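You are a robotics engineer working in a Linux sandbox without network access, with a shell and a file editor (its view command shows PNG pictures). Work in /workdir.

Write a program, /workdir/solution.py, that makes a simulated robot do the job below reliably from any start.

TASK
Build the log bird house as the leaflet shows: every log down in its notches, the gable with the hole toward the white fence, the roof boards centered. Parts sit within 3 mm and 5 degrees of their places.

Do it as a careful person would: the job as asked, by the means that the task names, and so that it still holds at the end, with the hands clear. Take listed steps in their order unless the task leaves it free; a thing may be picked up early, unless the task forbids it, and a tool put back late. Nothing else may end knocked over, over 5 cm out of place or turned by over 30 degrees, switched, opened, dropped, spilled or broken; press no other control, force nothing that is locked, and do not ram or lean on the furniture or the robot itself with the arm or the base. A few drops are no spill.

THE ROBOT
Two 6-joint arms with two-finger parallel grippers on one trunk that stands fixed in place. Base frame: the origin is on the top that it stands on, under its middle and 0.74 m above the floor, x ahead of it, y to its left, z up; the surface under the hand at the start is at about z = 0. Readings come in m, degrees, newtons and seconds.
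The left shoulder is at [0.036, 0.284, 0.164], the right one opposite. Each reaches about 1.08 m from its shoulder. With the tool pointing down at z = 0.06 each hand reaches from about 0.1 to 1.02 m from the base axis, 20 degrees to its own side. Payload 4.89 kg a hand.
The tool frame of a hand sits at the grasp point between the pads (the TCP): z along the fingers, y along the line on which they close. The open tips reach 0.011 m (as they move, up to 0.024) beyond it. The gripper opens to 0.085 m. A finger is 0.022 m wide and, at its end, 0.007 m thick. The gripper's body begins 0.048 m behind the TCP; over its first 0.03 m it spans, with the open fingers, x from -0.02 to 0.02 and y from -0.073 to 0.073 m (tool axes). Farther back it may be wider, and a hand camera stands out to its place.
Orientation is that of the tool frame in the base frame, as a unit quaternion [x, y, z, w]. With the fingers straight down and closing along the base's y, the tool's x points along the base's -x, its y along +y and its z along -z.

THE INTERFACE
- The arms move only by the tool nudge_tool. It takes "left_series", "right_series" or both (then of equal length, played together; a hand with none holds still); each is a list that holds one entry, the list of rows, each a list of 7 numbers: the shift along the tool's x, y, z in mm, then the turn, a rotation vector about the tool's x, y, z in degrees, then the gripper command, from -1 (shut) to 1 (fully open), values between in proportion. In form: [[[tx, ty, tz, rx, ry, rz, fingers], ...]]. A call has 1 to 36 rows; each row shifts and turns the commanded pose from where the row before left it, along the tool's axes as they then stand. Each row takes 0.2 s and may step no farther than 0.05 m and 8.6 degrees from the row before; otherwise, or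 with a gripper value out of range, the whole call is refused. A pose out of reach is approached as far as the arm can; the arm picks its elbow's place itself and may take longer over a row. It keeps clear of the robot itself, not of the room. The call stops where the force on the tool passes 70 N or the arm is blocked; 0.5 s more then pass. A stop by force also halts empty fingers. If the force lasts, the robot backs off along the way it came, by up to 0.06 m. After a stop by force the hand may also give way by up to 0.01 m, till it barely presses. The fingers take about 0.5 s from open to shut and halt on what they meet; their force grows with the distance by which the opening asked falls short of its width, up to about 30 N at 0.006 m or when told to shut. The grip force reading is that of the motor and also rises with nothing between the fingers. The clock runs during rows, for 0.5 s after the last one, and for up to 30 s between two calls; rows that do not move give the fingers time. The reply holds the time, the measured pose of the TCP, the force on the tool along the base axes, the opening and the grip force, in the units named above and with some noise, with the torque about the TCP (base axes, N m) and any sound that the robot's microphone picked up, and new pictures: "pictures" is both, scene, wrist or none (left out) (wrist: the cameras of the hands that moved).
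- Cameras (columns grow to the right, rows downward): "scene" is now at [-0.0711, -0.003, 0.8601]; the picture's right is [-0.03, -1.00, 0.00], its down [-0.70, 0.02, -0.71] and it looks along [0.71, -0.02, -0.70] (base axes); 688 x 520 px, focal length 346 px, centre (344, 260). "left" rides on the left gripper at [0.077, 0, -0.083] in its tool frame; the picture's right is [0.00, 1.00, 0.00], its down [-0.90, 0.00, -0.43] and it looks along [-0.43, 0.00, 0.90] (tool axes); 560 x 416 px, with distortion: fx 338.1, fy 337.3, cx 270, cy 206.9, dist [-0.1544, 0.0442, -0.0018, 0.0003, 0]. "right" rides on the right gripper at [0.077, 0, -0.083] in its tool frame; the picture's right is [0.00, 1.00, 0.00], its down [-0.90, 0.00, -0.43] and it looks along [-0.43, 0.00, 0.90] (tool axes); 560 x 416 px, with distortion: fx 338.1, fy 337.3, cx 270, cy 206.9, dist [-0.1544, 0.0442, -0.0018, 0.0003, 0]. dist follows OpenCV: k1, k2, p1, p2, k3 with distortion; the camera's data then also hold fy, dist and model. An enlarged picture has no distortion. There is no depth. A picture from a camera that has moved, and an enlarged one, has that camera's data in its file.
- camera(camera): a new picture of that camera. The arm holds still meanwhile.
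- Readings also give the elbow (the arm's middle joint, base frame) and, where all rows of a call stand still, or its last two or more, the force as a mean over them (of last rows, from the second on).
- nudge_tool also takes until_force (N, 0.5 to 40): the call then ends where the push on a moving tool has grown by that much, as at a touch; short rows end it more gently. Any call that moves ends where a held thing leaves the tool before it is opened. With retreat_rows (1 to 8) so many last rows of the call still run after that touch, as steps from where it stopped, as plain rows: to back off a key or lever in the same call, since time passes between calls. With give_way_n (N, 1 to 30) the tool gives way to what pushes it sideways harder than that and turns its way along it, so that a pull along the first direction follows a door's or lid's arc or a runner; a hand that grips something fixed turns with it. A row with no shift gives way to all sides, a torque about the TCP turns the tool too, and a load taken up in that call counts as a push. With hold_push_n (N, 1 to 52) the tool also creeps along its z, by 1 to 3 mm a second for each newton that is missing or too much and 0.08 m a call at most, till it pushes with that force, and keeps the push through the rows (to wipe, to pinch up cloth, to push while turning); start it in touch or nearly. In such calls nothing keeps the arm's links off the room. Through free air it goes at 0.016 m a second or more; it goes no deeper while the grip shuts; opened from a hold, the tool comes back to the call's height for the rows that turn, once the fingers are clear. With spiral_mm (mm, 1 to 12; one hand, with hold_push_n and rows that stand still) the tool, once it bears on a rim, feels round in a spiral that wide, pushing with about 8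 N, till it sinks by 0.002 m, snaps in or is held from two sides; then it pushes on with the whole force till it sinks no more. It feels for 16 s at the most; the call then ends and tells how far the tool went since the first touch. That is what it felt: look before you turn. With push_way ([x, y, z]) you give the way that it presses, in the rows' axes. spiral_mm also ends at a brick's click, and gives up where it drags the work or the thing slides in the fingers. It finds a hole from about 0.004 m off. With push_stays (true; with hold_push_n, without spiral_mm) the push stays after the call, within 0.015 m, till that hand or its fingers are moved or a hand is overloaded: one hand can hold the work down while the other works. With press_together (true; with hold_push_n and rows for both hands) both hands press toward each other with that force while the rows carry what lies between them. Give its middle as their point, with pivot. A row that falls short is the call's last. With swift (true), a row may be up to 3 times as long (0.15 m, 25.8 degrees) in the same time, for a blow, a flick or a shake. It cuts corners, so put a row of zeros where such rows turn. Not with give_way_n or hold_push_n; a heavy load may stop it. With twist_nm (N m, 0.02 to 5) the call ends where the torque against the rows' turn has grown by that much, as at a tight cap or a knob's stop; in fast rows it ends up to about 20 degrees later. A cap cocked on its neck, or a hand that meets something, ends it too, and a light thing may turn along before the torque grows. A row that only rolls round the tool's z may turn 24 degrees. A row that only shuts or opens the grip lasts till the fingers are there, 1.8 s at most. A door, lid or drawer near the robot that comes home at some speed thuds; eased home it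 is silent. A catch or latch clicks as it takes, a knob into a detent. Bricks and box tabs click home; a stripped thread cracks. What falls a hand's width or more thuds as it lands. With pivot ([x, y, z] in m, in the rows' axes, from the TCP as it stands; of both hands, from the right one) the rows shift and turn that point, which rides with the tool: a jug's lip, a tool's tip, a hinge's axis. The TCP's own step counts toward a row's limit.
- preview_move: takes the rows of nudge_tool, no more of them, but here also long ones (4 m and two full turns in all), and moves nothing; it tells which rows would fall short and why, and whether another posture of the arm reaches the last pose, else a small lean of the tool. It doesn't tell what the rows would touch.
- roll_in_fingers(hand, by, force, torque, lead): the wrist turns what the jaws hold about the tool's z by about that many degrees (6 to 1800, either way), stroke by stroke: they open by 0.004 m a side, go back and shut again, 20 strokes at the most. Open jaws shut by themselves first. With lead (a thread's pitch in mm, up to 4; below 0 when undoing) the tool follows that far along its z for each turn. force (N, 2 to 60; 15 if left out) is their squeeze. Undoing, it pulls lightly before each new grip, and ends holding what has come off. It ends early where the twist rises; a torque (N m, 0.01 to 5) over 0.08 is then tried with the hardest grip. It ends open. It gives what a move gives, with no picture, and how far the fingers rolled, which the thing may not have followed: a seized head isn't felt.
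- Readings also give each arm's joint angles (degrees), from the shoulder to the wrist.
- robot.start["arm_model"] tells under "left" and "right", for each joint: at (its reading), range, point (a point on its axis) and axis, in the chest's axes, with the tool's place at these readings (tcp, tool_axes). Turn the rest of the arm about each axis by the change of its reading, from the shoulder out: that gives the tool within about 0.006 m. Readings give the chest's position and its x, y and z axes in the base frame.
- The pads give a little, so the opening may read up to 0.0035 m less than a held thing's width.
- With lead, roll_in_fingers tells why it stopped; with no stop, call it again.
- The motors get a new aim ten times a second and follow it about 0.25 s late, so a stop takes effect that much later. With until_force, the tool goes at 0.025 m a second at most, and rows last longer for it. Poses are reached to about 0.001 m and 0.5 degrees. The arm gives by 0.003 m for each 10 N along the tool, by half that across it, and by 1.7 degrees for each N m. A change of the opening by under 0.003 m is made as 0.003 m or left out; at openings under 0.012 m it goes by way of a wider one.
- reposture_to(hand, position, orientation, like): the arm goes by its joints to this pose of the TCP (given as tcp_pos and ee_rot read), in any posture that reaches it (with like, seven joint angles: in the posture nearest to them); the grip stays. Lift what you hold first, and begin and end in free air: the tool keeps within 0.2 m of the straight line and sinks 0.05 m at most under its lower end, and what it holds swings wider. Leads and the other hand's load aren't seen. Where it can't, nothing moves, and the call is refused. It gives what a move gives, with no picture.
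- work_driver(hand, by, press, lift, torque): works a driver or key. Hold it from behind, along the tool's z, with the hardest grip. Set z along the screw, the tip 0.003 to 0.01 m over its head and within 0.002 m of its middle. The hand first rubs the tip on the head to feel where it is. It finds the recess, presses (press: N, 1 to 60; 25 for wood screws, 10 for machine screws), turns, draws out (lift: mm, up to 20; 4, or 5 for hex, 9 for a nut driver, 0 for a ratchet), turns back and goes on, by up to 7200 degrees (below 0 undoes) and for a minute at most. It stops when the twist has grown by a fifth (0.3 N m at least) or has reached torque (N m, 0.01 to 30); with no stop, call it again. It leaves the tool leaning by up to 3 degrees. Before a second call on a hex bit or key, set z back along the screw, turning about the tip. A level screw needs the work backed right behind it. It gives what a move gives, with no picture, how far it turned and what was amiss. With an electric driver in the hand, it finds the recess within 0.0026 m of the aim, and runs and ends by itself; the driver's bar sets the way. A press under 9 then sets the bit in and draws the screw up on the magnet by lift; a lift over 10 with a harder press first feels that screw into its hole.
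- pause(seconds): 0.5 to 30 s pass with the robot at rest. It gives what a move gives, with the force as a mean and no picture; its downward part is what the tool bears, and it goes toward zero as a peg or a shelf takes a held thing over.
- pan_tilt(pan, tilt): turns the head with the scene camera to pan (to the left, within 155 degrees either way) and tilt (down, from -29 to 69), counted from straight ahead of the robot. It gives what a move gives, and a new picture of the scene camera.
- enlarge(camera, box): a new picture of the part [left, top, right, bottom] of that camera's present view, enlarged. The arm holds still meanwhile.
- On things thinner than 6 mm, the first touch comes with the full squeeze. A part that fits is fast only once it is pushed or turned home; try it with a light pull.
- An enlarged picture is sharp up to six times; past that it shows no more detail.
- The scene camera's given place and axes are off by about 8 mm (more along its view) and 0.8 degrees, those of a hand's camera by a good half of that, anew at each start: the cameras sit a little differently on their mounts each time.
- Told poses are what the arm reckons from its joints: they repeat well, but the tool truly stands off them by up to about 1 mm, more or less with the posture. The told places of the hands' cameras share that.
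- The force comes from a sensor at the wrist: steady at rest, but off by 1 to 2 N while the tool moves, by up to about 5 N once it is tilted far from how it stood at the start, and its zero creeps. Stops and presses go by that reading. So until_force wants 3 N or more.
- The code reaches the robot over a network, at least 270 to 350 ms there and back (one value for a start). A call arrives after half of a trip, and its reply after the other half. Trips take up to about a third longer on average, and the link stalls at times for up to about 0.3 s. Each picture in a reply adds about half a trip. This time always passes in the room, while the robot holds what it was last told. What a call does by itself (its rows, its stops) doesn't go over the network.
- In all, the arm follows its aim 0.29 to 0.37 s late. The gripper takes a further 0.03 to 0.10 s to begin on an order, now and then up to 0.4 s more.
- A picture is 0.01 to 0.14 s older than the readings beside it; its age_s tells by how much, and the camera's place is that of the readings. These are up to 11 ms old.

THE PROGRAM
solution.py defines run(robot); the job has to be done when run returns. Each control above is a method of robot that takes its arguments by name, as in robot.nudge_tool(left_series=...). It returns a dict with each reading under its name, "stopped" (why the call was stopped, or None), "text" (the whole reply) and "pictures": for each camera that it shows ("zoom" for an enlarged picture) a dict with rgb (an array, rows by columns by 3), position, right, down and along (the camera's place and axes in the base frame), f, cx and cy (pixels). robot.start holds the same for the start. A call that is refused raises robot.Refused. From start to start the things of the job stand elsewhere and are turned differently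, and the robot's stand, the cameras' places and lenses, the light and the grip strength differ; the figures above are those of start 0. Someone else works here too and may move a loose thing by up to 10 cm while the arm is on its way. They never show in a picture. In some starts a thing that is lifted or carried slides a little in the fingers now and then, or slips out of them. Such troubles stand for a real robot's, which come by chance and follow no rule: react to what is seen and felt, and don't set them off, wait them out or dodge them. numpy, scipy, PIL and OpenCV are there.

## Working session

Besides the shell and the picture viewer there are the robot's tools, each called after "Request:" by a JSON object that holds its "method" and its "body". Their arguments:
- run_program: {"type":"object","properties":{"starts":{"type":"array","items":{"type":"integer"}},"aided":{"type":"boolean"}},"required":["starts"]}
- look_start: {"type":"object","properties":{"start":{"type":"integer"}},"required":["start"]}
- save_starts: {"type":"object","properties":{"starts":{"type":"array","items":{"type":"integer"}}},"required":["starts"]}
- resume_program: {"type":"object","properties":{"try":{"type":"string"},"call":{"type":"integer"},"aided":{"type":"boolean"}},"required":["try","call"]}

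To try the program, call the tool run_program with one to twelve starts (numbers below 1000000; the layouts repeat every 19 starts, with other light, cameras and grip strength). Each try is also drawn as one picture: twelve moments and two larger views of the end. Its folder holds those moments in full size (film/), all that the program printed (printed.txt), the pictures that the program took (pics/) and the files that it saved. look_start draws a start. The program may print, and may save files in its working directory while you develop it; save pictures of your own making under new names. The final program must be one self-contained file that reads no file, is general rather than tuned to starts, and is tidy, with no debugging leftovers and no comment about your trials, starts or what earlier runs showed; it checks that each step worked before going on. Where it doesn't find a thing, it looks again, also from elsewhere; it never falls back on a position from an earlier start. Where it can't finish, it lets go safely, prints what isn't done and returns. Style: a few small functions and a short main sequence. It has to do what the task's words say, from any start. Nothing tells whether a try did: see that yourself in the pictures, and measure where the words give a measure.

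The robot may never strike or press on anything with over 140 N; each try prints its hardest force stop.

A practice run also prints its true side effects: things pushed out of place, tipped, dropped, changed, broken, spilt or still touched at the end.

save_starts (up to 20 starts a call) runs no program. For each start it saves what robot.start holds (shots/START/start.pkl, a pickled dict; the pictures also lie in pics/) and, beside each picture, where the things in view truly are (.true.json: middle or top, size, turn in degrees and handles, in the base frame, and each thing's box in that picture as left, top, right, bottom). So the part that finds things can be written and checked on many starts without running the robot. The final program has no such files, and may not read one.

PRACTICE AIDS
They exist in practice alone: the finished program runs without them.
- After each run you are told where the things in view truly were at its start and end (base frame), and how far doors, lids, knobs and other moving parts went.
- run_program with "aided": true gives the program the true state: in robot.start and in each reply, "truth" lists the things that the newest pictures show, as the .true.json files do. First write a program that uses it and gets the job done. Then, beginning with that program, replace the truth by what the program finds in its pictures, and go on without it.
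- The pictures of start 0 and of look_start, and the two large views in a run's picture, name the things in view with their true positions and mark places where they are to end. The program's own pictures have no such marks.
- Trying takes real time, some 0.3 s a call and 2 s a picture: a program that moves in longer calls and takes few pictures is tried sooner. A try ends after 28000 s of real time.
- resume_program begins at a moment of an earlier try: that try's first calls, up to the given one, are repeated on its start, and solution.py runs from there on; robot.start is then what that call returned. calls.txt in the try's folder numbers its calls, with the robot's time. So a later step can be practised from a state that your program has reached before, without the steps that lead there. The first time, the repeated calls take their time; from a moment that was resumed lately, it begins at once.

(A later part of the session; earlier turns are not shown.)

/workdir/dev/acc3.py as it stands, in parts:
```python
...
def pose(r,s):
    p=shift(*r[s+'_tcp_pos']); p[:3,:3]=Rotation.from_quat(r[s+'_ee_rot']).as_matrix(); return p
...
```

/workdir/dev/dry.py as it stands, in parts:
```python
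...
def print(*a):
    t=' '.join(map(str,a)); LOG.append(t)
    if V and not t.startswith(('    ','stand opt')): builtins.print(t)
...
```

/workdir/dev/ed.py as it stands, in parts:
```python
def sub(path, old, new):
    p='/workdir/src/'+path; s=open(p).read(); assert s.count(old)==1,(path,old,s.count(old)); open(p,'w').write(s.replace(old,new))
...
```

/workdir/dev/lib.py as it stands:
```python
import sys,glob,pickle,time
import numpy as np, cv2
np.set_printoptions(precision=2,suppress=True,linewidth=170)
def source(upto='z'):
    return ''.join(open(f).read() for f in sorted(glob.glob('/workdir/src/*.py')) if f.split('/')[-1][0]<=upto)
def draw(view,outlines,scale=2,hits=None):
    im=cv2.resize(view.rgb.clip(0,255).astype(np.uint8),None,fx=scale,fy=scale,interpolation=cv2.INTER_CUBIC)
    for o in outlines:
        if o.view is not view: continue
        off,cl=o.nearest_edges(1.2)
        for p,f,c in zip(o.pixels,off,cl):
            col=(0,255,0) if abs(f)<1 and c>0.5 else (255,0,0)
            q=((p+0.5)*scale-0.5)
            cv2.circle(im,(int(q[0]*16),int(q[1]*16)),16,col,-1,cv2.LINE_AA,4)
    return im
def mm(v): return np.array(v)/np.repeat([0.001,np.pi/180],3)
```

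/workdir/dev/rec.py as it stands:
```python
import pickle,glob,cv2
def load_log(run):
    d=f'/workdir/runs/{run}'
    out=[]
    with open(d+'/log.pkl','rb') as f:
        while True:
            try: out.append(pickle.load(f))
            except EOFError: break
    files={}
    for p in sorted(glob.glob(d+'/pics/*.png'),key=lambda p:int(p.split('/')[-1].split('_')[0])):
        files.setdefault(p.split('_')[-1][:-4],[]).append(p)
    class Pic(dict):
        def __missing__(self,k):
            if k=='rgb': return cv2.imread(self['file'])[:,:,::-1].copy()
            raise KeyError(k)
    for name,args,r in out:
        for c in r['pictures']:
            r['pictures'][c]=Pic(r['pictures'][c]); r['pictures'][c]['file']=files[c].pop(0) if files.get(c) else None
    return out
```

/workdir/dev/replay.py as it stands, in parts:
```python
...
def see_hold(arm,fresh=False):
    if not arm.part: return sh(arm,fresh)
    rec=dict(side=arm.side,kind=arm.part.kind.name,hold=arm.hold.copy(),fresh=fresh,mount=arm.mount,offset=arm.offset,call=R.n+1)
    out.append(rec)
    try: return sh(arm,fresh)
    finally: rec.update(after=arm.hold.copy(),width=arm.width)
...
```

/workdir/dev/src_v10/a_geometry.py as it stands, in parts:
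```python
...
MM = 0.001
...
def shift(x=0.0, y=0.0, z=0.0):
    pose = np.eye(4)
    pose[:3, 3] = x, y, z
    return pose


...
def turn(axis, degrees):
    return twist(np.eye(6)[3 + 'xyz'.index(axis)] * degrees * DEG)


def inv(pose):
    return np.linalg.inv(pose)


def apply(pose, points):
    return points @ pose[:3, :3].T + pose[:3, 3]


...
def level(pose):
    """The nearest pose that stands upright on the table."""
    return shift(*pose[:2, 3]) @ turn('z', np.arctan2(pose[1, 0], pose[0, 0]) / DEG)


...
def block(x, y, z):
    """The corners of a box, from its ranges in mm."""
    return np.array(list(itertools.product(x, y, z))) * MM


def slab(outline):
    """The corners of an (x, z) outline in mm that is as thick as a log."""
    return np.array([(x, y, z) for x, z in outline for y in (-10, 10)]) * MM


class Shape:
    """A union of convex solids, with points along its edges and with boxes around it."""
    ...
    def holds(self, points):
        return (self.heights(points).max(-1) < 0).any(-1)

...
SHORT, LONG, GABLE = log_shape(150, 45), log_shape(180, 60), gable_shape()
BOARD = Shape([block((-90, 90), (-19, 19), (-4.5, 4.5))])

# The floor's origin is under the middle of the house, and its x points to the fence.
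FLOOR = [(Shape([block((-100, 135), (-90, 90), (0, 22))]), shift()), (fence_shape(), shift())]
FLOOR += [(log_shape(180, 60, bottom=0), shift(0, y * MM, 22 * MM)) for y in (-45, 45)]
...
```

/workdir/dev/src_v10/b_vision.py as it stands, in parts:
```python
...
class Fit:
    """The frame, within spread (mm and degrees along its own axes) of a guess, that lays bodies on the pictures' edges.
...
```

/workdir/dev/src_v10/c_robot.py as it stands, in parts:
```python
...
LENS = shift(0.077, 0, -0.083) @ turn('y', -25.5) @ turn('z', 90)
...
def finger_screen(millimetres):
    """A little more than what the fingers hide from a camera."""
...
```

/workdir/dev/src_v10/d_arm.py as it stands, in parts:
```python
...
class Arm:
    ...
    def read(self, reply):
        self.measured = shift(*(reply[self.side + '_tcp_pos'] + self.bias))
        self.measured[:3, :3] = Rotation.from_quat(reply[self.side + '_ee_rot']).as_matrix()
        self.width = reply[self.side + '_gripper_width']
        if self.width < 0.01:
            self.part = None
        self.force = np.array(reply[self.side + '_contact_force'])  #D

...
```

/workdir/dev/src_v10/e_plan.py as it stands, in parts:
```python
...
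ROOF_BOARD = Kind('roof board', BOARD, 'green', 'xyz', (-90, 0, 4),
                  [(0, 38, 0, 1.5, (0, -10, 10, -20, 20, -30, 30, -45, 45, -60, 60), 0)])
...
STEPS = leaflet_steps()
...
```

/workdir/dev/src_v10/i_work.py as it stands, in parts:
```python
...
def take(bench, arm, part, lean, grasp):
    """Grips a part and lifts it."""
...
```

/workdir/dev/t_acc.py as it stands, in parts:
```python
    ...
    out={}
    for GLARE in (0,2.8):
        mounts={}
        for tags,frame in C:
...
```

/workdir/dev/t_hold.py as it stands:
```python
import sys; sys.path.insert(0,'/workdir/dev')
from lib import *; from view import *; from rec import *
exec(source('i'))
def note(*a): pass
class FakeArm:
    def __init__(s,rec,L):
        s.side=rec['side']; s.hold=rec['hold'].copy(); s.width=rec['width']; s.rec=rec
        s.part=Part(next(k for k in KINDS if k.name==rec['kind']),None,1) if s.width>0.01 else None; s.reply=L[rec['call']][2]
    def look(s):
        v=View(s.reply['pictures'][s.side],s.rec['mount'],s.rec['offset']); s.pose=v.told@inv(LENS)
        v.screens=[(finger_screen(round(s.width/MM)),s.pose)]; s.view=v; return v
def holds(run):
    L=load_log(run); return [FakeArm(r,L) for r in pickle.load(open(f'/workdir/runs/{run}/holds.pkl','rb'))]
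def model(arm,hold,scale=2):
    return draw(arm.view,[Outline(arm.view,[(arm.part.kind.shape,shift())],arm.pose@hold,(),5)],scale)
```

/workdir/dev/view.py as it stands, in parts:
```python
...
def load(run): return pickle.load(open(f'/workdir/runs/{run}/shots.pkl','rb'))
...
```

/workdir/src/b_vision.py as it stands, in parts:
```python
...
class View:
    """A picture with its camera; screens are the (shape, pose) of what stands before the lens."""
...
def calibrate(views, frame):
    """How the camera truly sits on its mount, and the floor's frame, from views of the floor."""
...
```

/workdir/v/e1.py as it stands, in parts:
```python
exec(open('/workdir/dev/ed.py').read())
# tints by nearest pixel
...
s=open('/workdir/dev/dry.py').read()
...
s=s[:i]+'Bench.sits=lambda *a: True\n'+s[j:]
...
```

```bash
cd /workdir; python3 - <<'E'
import sys; sys.path.insert(0,'/workdir/dev')
from rec import *
import pickle,numpy as np
out=[]
for run in ('026_start3804','026_start3801','026_start3815'):
    L=load_log(run); H=pickle.load(open(f'/workdir/runs/{run}/holds.pkl','rb'))
    c=[h for h in H if h['kind']=='roof board' and h['fresh']]
    h=min(c,key=lambda h:-np.linalg.inv(h['hold'])[0,2]); im=L[h['call']][2]['pictures'][h['side']]['rgb']
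    g=im.astype(int); m=(g[...,1]>1.3*g[...,0]+3)&(g[...,1]>1.05*g[...,2]); m[:,:170]=0; m[:,370:]=0; y=np.nonzero(m.sum(1)>60)[0][0]
    out.append(cv2.resize(((im[max(y-15,0):max(y-15,0)+70,160:380]/255.)**0.6*255).astype(np.uint8),None,fx=7,fy=7,interpolation=cv2.INTER_CUBIC))
cv2.imwrite('/workdir/v/a.png',np.vstack(out)[:,:,::-1])
E
```

```text
(no output)
```

View /workdir/v/a.png

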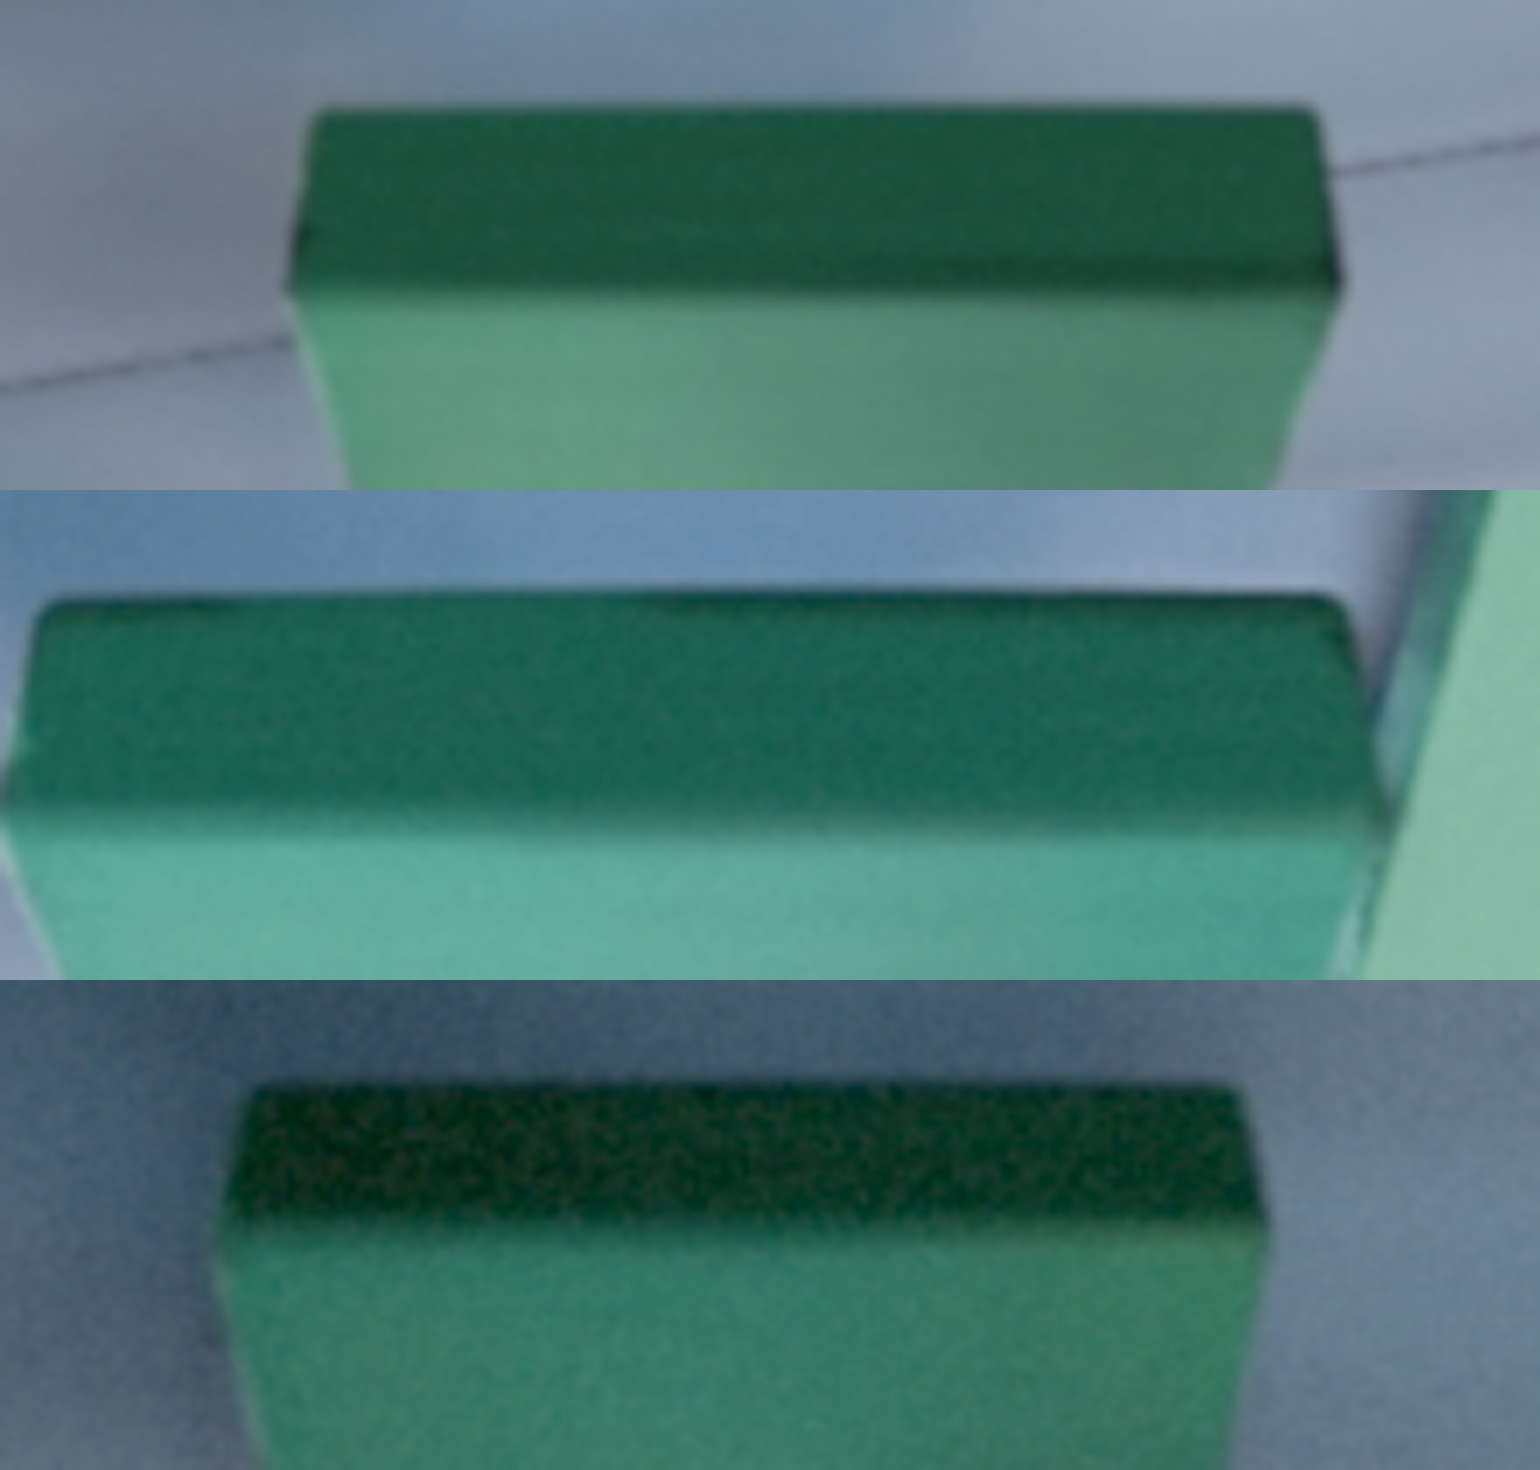

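```bash
cd /workdir; cat > dev/t_acc3.py <<'E'
exec(open('/workdir/dev/t_hold.py').read())
import builtins,re,types
np.set_printoptions(precision=2,suppress=True,linewidth=170); xyyaw=print=lambda *a:None
places=[p for s in STEPS for p in s]
def board(c): return Shape([np.concatenate([block(*[(-h,h) for h in np.array([90,19,4.5])-c*(1-e)]) for e in np.eye(3)])]) if c else BOARD
shapes=[board(c) for c in (0,0.4,0.8)]; res=[]
for run in sys.argv[1:]:
    L=load_log(run); P=pickle.load(open(f'/workdir/runs/{run}/puts.pkl','rb')); H=holds(run)
    things=[t for _,_,r in L[P[-1]['last']:] for t in r.get('truth') or []]
    fl=[t for t in things if t['name']=='bird house floor'][-1]; floor=shift(*fl['centre'][:2])@turn('z',fl['yaw']-90)@shift(-0.0175); sg=np.sign(floor[0,0])
    for i,p in enumerate(P):
        if 'board' not in p['name']: continue
        ds=[n for n in range(p['first'],p['last']+1) if L[n][1].get('until_force')==4]
        if not ds: continue
        chain=[a for a in H if a.rec['call']<ds[-1]]; k=max(j for j,a in enumerate(chain) if a.rec['fresh']); rel=[]; dz=[]; sup=[]
        for GLARE,sh in [(0,BOARD)]+[(2.8,s) for s in shapes]:
            ROOF_BOARD.shape=sh; hold=h0=chain[k].rec['hold']
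            for a in chain[k:]: a.hold=hold; v=see_hold(a,a.rec['fresh']); hold=a.hold
            built={q['pose'].tobytes() for q in P[:i]}-{p['pose'].tobytes()}
            f=Fit([v],FLOOR+[(q.kind.shape,q.pose) for q in places if q.pose.tobytes() in built],level(p['floor']),(5,5,.7,.15,.15,2),[(sh,a.pose@hold)])
            rel.append((inv(f.pose)@a.pose@hold)[0,3]/MM*sg); dz.append((inv(h0)@hold)[2,3]/MM)
        c=apply(floor@p['pose'],np.zeros(3)); d=[np.array(x['centre'])-c for x in things if 'board' in x['name'] and np.linalg.norm(np.array(x['centre'])-c)<0.008]
        e=(d[-1]@floor[:3,:3])[0]*sg/MM; way=np.sign((a.pose@hold)[0,0])
        res.append(np.r_[np.degrees(np.arcsin(-inv(hold)[0,2])),way,e-(np.array(rel)-rel[0]),dz])
np.save('/tmp/r_%s.npy'%sys.argv[1],res)
E
export OMP_NUM_THREADS=1 OPENBLAS_NUM_THREADS=1; R=($(ls -d runs/026_* | xargs -n1 basename)); python3 dev/t_acc3.py ${R[@]:0:6} & python3 dev/t_acc3.py ${R[@]:6:6}; wait; python3 - <<'E'
import glob,numpy as np
np.set_printoptions(precision=2,suppress=True)
d=np.concatenate([np.load(f) for f in glob.glob('/tmp/r_026*.npy')])
for n,m in (('low',d[:,0]<-10),('mid',abs(d[:,0])<10),('high',d[:,0]>10),('all',d[:,0]<99)): print(n,m.sum(),'mean',d[m,2:6].mean(0),'rms',np.sqrt((d[m,2:6]**2).mean(0)),'max',abs(d[m,2:6]).max(0),'dz',np.median(d[m,6:],0))
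E
```

```text
low 14 mean [-1.04 -0.92 -0.41  0.03] rms [1.37 1.26 0.99 0.83] max [2.64 2.38 2.06 1.63] dz [-0.93 -0.84 -0.52 -0.2 ]
mid 25 mean [0.17 0.17 0.23 0.27] rms [0.94 0.94 0.95 0.97] max [2.07 2.12 2.14 2.13] dz [-0.56 -0.63 -0.28  0.1 ]
high 9 mean [ 0.02 -0.14 -0.18 -0.2 ] rms [0.85 0.97 0.98 0.98] max [1.5  1.54 1.55 1.59] dz [-0.54 -0.85 -0.52 -0.15]
all 48 mean [-0.21 -0.2  -0.03  0.11] rms [1.07 1.05 0.96 0.93] max [2.64 2.38 2.14 2.13] dz [-0.64 -0.69 -0.34  0.03]
```

```bash
cd /workdir; python3 - <<'E'
exec(open('/workdir/dev/ed.py').read())
sub('a_geometry.py',"def slab(outline):",'''def plank(x, y, z, bevel=0.75):
    """The corners of a box with bevelled edges, from its ranges in mm."""
    return np.concatenate([block(*np.array([x, y, z]) + np.outer(1 - axis, (bevel, -bevel))) for axis in np.eye(3)])


def slab(outline):''')
sub('a_geometry.py',"BOARD = Shape([block((-90, 90), (-19, 19), (-4.5, 4.5))])","BOARD = Shape([plank((-90, 90), (-19, 19), (-4.5, 4.5))])")
E
cat > dev/t_cal3.py <<'E'
exec(open('/workdir/dev/t_hold.py').read())
import builtins
np.set_printoptions(precision=2,suppress=True,linewidth=170); out=[]
F0=FLOOR[0]; shapes=[F0[0]]+[Shape([plank((-100,135),(-90,90),(0,22),b)]) for b in (0.75,1.5,2.25)]
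for run in sys.argv[1:]:
    L=load_log(run); C=pickle.load(open(f'/workdir/runs/{run}/cals.pkl','rb'))
    for tags,frame in C:
        vs=[]
        for n,side,mount,offset,width in tags:
            v=View(L[n][2]['pictures'][side],mount,offset); v.screens=[(finger_screen(round(width/MM)),v.told@inv(LENS))]; vs.append(v)
        row=[]
        for s in shapes:
            FLOOR[0]=(s,shift()); lines=[]; print=lambda *a:lines.append(a)
            m,fl=calibrate(vs,frame); sup=0
            for v in vs: v.pose=v.told@m; sup+=Fit([v],FLOOR,fl,(3,3,3,1,1,1)).match/len(vs)
            row.append(np.r_[sup,np.mean(lines[-1][2]),lines[-1][3][[2,8]]])
        out.append(row)
np.save('/tmp/c_%s.npy'%sys.argv[1],out)
E
export OMP_NUM_THREADS=1 OPENBLAS_NUM_THREADS=1; R=($(ls -d runs/026_* | xargs -n1 basename)); python3 dev/t_cal3.py ${R[@]:0:6} & python3 dev/t_cal3.py ${R[@]:6:6}; wait; python3 - <<'E'
import glob,numpy as np
np.set_printoptions(precision=3,suppress=True)
d=np.concatenate([np.load(f) for f in glob.glob('/tmp/c_026*.npy')]); print('match, residual, mount z, floor z'); print(d.mean(0)); print(d.std(0))
E
```

```text
match, residual, mount z, floor z
[[ 0.733  0.833 -0.19  -0.149]
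 [ 0.743  0.657  0.224 -0.105]
 [ 0.747  0.603  0.589 -0.034]
 [ 0.747  0.663  0.94   0.033]]
[[0.046 0.226 5.596 0.194]
 [0.045 0.141 5.582 0.178]
 [0.045 0.108 5.58  0.164]
 [0.046 0.104 5.572 0.149]]
```

```bash
cd /workdir; python3 - <<'E'
exec(open('/workdir/dev/ed.py').read())
sub('a_geometry.py',"def plank(x, y, z, bevel=0.75):","def plank(x, y, z, bevel):")
sub('a_geometry.py',"plank((-90, 90), (-19, 19), (-4.5, 4.5))","plank((-90, 90), (-19, 19), (-4.5, 4.5), 0.75)")
sub('a_geometry.py',"Shape([block((-100, 135), (-90, 90), (0, 22))])","Shape([plank((-100, 135), (-90, 90), (0, 22), 1.5)])")
s=open('/workdir/dev/t_acc.py').read()
s=s.replace("    for GLARE in (0,2.8):\n","    for GLARE,ROOF_BOARD.shape,FLOOR[0] in VAR:\n").replace("places=[p for","VAR=[(0,Shape([block((-90,90),(-19,19),(-4.5,4.5))]),(Shape([block((-100,135),(-90,90),(0,22))]),shift())),(2.8,BOARD,FLOOR[0])]\nplaces=[p for")
open('/workdir/dev/t_acc.py','w').write(s)
E
export OMP_NUM_THREADS=1 OPENBLAS_NUM_THREADS=1; R=($(ls -d runs/026_* | xargs -n1 basename)); python3 dev/t_acc.py ${R[@]:0:6} > /tmp/a1 2>&1 & python3 dev/t_acc.py ${R[@]:6:6} > /tmp/a2 2>&1; wait; cat /tmp/a1 /tmp/a2
```

```text
026_start3800 [-8.   0.7  1. ] [37.8  0.3  0. ] [-0.1 -0.9 -1.1] [-24.9  -0.2   0.3]
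026_start3801 [25.1  0.3  0.2] [-34.9  -1.3   0.1] [-16.1  -0.2   0.4] [-24.8  -1.8  -0.8]
026_start3802 [-8.   1.2  1.4] [16.   0.9  0.9] [-0.   1.8  1.8] [-24.8  -0.7  -0.2]
026_start3803 [ 0.  -0.4 -0.4] [-25.2  -1.7  -0.5] [ 0.  -0.4 -0.5] [-15.9  -2.6  -1.6]
026_start3804 [ 0.  -1.4 -1.4] [-0.   0.4  0.4] [ 0.1 -0.1 -0.1] [-34.8  -1.9  -0.7]
026_start3805 [-0.1  0.5  0.5] [36.6  1.5  1.3] [-0.  -0.5 -0.3] [-24.8   0.5   1.4]
mean [-5.3 -0.2  0.1] rms 1.15 0.89
026_start3807 [-8.   0.5  1.1] [-0.1  1.5  0.8] [0.  0.5 0.4] [-16.   -0.5   0.3]
026_start3809 [-7.9 -0.   0.4] [0.1 1.7 1.8] [0.  0.6 0.5] [-0.   1.2  1.2]
026_start3811 [-0.  -0.4 -0.4] [46.7  0.3  0.1] [-0.  -0.4 -0.3] [0.  0.4 0.3]
026_start3813 [35.  -0.7 -1.1] [-7.8  0.6  0.8] [-15.8  -0.4   0.1] [35.  -0.6 -1.7]
026_start3815 [-16.1  -1.1  -0.1] [-25.1  -2.2  -1.1] [ 0.  -2.1 -2. ] [25.  -0.4 -1.3]
026_start3817 [-7.9 -0.5 -0. ] [35.  -1.5 -1.6] [ 0.1 -0.5 -0.5] [-25.   -0.5   1.5]
mean [ 2.  -0.2 -0. ] rms 0.98 1.00
```

```bash
cd /workdir; cat > dev/jams.py <<'E'
import sys,re,glob
for pre in sys.argv[1:]:
    n=j=0
    for f in sorted(glob.glob(f'/workdir/runs/{pre}_*/out.txt')):
        txt=open(f).read(); parts=txt.split('  put ')
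        for before,t in zip(parts,parts[1:]):
            t=re.split(r'\n[a-zA-Z]',t)[0]; n+=1
            if 'down stopped' in t:
                j+=1; take=re.findall(r'  take .*\] (\S+) lean',before)
                held=[re.sub(r'\s+',' ',x) for x in re.findall(r'held (\S+ w \S+ \[.*?\])',before)[-1:]+re.findall(r'held (\S+ w \S+ \[.*?\])',t)[:1]]
                print(f.split('/')[-2][9:],t.split('\n')[0][:26],take[-1:],re.findall(r'down .*short (\S+)',t),*[h.split('[')[1] for h in held],'seat',re.sub(r'\s+',' ',str(re.findall(r'seated \S+ \[(.*?)\]',t)[:1]))[:22])
    print(pre,j,'of',n)
E
python3 dev/jams.py 021 023 026
```

```text
190 right long log in layer 2  ['+0/+8'] ['4.7', '2.4'] -0.01 0.4 -0. -0. -0.04 -0.09]  0.22 0.01 0.25 -0. 0. 0.06] seat [' 0.38 0.11 1.5 0.03 
191 right short log in layer 1 ['+10/+45'] ['3.9', '2.0']  0.36 0.15 -0.29 -0. -0.02 -0.17]  0.08 0. -0.03 0. 0. -0.04] seat [' 0.55 -0.22 0.17 -0.
191 right long log in layer 2  ['+0/+25'] ['4.5', '3.3', '5.0', '3.0', '2.4'] -0.3 0.09 -0.15 -0. -0.02 -0.04]  0. 0.07 0.06 -0. -0.01 0.02] seat [' 0.44 0.2 0.11 -0.01
192 right long log in layer 1  ['+0/+0'] ['4.1', '4.3'] -0.55 0.19 -0.02 -0. -0.04 -0.06] 1. 0.09 0.03 0. 0.01 0.05] seat ['0.49 0.08 0.04 0.01 
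192 right ridge log [  0.   0. ['-20/-8'] ['5.1', '2.2']  0.05 0.22 -0.19 -0. 0.06 -0.07] -0.14 -0.01 0.11 0. 0.08 -0. ] seat [' 0.09 -0. 0.45 -0.01
193 left short log in layer 2  ['+0/+8'] ['4.7', '2.7']  0.16 0.24 0.02 -0. 0.04 0.02] -0. -0.05 -0.05 -0. 0.03 -0.01] seat ['-0.34 -0.06 0.46 -0.
193 right short log in layer 2 ['+0/+8'] ['3.6', '2.7']  0.06 0.32 -0.31 0. 0.03 -0.18]  0.05 0.14 -0.12 -0. 0.02 0.07] seat [' 0.08 0.07 0.27 0.01
198 left long log in layer 1 [ ['-20/-16'] ['3.9', '3.7'] -0.26 0.02 -0.26 -0. -0.08 -0.03] -0.06 0.01 0.04 -0. 0.02 0.02] seat [' 0.42 -0.18 0.33 -0.
201 right long log in layer 1  ['+0/+0'] ['4.2', '2.4']  0.01 0.83 -0.19 -0. -0.02 -0.01] -0.01 -0.02 -2.97 0. -0. 0.05] seat ['-0.27 0.27 0.4 -0. -
202 left long log in layer 1 [ ['+30/+55'] ['5.2', '4.7', '5.4', '2.8'] -0.33 0.01 -0.18 0. -0.01 0.11]  0.04 0.01 -0.02 -0. -0.02 -0.02] seat ['-0.99 0.1 0.3 -0. -0
021 10 of 229
1004 right short log in layer 3 ['+0/+0'] ['4.1', '6.2', '4.1', '2.0']  0.38 0.57 -0.24 0. 0.02 0.22] -0.39 0.02 0.22 0. 0.03 -0.06] seat ['-0.41 -0.43 0.19 0.0
1004 right gable with the hole  ['-11/+0/r90'] ['5.6', '2.7']  0.3 0.23 -0.42 0. -0. -0.62] -0.23 0.17 0.52 -0. -0.01 0.18] seat ['-0.3 -0.19 1.8 -0.16
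1005 right long log in layer 1  ['-10/-8'] ['4.4', '2.9'] -0.09 0.41 0.65 0. 0. 0.03] -0.05 0.03 0.15 0. 0.01 -0. ] seat [' 0.37 -0.2 0.3 0. -0
988 right ridge log [  0.   0. ['-10/+0'] ['5.8', '5.4', '6.2', '4.4', '2.0']  0.07 0.34 -0.16 0. -0.07 0.08] -0.03 0. 0.07 0. 0. -0.02] seat ['-0.33 0.71 0.99 -0.1
990 left gable with the hole [ ['+0/+0'] ['6.9', '7.3', '6.7', '6.3', '7.3', '6.6'] -0.14 0.35 -0.32 -0.01 -0.03 0.24] -3.07 0.04 -0.3 0.01 2.41 0.01] seat []
990 right ridge log [  0.   0. ['-20/-8'] ['4.5', '5.0', '2.1'] -0.07 0.19 0.66 0. -0.08 0.11] -0.08 0.02 0.27 -0. -0.03 -0.07] seat [' 0.73 0.39 0.33 0. 0
994 right long log in layer 2  ['+0/+8'] ['5.0', '3.0']  0.06 0.31 0.01 -0. -0. 0.08] -1.89 0.14 -0.13 0. -0.04 -0.09] seat [' 0.65 -0.11 0.3 -0. 
994 right plain gable [-60.    ['+0/+25'] ['7.0', '2.5'] 0.26 0.4 0.21 0. 0.03 0. ]  0.04 -0.05 0.11 -0. -0.01 -0. ] seat ['-0.34 0.56 0.58 0.02
998 right short log in layer 1 ['-10/+0'] ['3.8', '3.1']  0.67 0.49 0.11 0. -0.05 -0.2 ] -0.11 -0.04 0.09 0. -0.02 -0.04] seat ['-0.04 0.03 0.14 0. -
998 right short log in layer 1 ['+0/+0'] ['4.0', '3.1']  0.26 0.7 -0.22 -0. -0.04 0.02]  0.05 -0.11 -0.12 -0. -0.02 -0.14] seat ['-0.02 -0.3 0.54 0.01
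998 right short log in layer 2 ['+0/+0'] ['4.4', '3.2'] -0.21 0.46 -0.52 -0. 0.09 -0.1 ] -0.61 0. 0.12 0. 0.04 -0.11] seat [' 0.34 -0.06 0.62 0.0
023 11 of 232
3800 right long log in layer 2  ['+0/+0'] ['4.3', '3.8']  0. 0.48 -0.39 0. -0.07 0.02]  0.05 0. 0.01 -0. -0.04 -0.02] seat ['-0.42 0.48 0.41 -0.0
3800 right long log in layer 3  ['-30/+0'] ['4.8', '2.5']  0.71 0.22 0.02 -0. 0. -0.39] -0.15 0.18 0.23 0. 0.02 0.16] seat [' 0.65 0.5 0.53 -0.01
3801 left short log in layer 1  ['+0/+0'] ['6.3', '6.0', '7.5', '2.0'] 68.09 -0.81 0.1 0. -0.02 -0.55] -0.17 0.07 -0.02 0. -0.01 -0.01] seat ['-1.84 0.09 3.88 0.07
3802 right short log in layer 3 ['+0/+0'] ['4.1', '2.4']  0.07 0.18 0.23 -0. -0.09 0.03] -0.03 0.03 0.05 -0. -0.04 -0.04] seat ['-0.11 -0.08 0.25 0.0
3802 right ridge log [  0.   0. ['-20/-8'] ['5.1', '4.9', '2.7']  0.04 0.08 0.16 -0. -0.07 -0.08] -0.05 0.01 0.17 0. -0.03 0.01] seat [' 0.53 0.13 0.36 -0. 
3804 right long log in layer 3  ['+0/+0'] ['3.6', '2.8']  0.79 0.19 -0.38 0. -0.06 0.02] -0.03 0.06 -0.07 0. -0.05 -0.01] seat [' 0.6 -0.43 0.15 0. -
3805 left short log in layer 1  ['+0/+8'] ['3.9', '4.6', '4.0', '4.9', '2.5']  0.18 0.17 0.59 0. 0.02 -0.04]  0.01 0.01 -0.04 -0. 0.03 0.07] seat ['-0.46 0.53 0.55 -0. 
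3811 right long log in layer 2  ['+0/+0'] ['4.1', '2.9'] -0.07 0.26 -0.04 -0. 0.08 0.28]  0.02 -0.01 -0.02 0. 0.04 -0.09] seat ['-0.27 0.22 0.2 -0. -
3813 left short log in layer 2  ['+0/+0'] ['4.7', '3.0'] -0.18 0.16 0.26 0. 0.08 -0.04]  0.01 -0.01 0.04 0. 0.07 0.02] seat [' 0.12 0.4 0.44 0.01 
3815 right ridge log [  0.   0. ['-10/-8'] ['4.8', '3.9', '6.2', '2.3'] -0.07 0.34 -0.07 0. -0.07 0.03] -0.13 0.07 0.34 0. 0.06 -0. ] seat ['-0.89 0.05 0.21 0.01
3817 left gable with the hole [ ['+0/+16'] ['3.7', '4.0']  0.25 0.06 0.12 -0.02 -0.03 0.16]  0.43 0.02 -4.72 -0.02 -1.47 -0.21] seat [' 0.64 -0.31 0.56 -0.
3817 right ridge log [  0.   0. ['-20/+0'] ['5.1', '2.3']  0.12 0.31 -0.08 -0. 0.02 0.09] -0.29 0. 0.38 0. 0.08 -0.09] seat [' 0.21 0.37 0.46 -0. 
026 12 of 230
```

```bash
cd /workdir && ls && wc -l src/*.py && cat dev/build.py && ls dev
```

```text
dev
pics
runs
shots
solution.py
src
start0
v
  223 src/a_geometry.py
  172 src/b_vision.py
  157 src/c_robot.py
  117 src/d_arm.py
  154 src/e_plan.py
  207 src/f_find.py
  309 src/g_bench.py
  177 src/h_choose.py
  239 src/i_work.py
   68 src/j_main.py
 1823 total
import sys,glob,re
parts=sys.argv[1:]
src=sorted(glob.glob('/workdir/src/*.py'))
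if parts and len(parts[0])==1: src=[f for f in src if f.split('/')[-1][0]<=parts[0]]; parts=parts[1:]
text=''.join(open(f).read() for f in src+['/workdir/dev/%s.py'%p for p in parts])
if not parts: text=''.join(l for l in text.splitlines(True) if not l.rstrip().endswith('#D'))
open('/workdir/solution.py','w').write(text)
acc.py
acc2.py
acc3.py
base0.py
boards.pkl
boards.py
build.py
calls.py
card.py
card2.py
cards.pkl
drops.py
dry.py
dryall.sh
ed.py
far.py
feas.py
feas2.py
feas3.py
feas4.py
feas5.py
feas6.py
flib.py
hits.py
hook.py
idx.py
jams.py
kin0.py
leant.py
lib.py
lift0.py
main0.py
main1.py
maps.py
miss.py
mn.py
mounts0.pkl
names.py
probe.py
prof.py
rec.py
replay.py
resume.py
roof.py
roof2.py
show.sh
src_v1
src_v10
src_v2
src_v3
src_v4
src_v5
src_v6
src_v7
src_v8
src_v9
survey0.py
svy.py
t1.py
t2.py
t3.py
t_acc.py
t_acc2.py
t_acc3.py
t_bias.py
t_bias2.py
t_cal.py
t_cal2.py
t_cal3.py
t_dim.py
t_dim2.py
t_find.py
t_g.py
t_hold.py
t_hold2.py
t_hold3.py
t_loose.py
t_same.py
t_stand.py
t_stray.py
truth.py
tt.py
view.py
why.py
```

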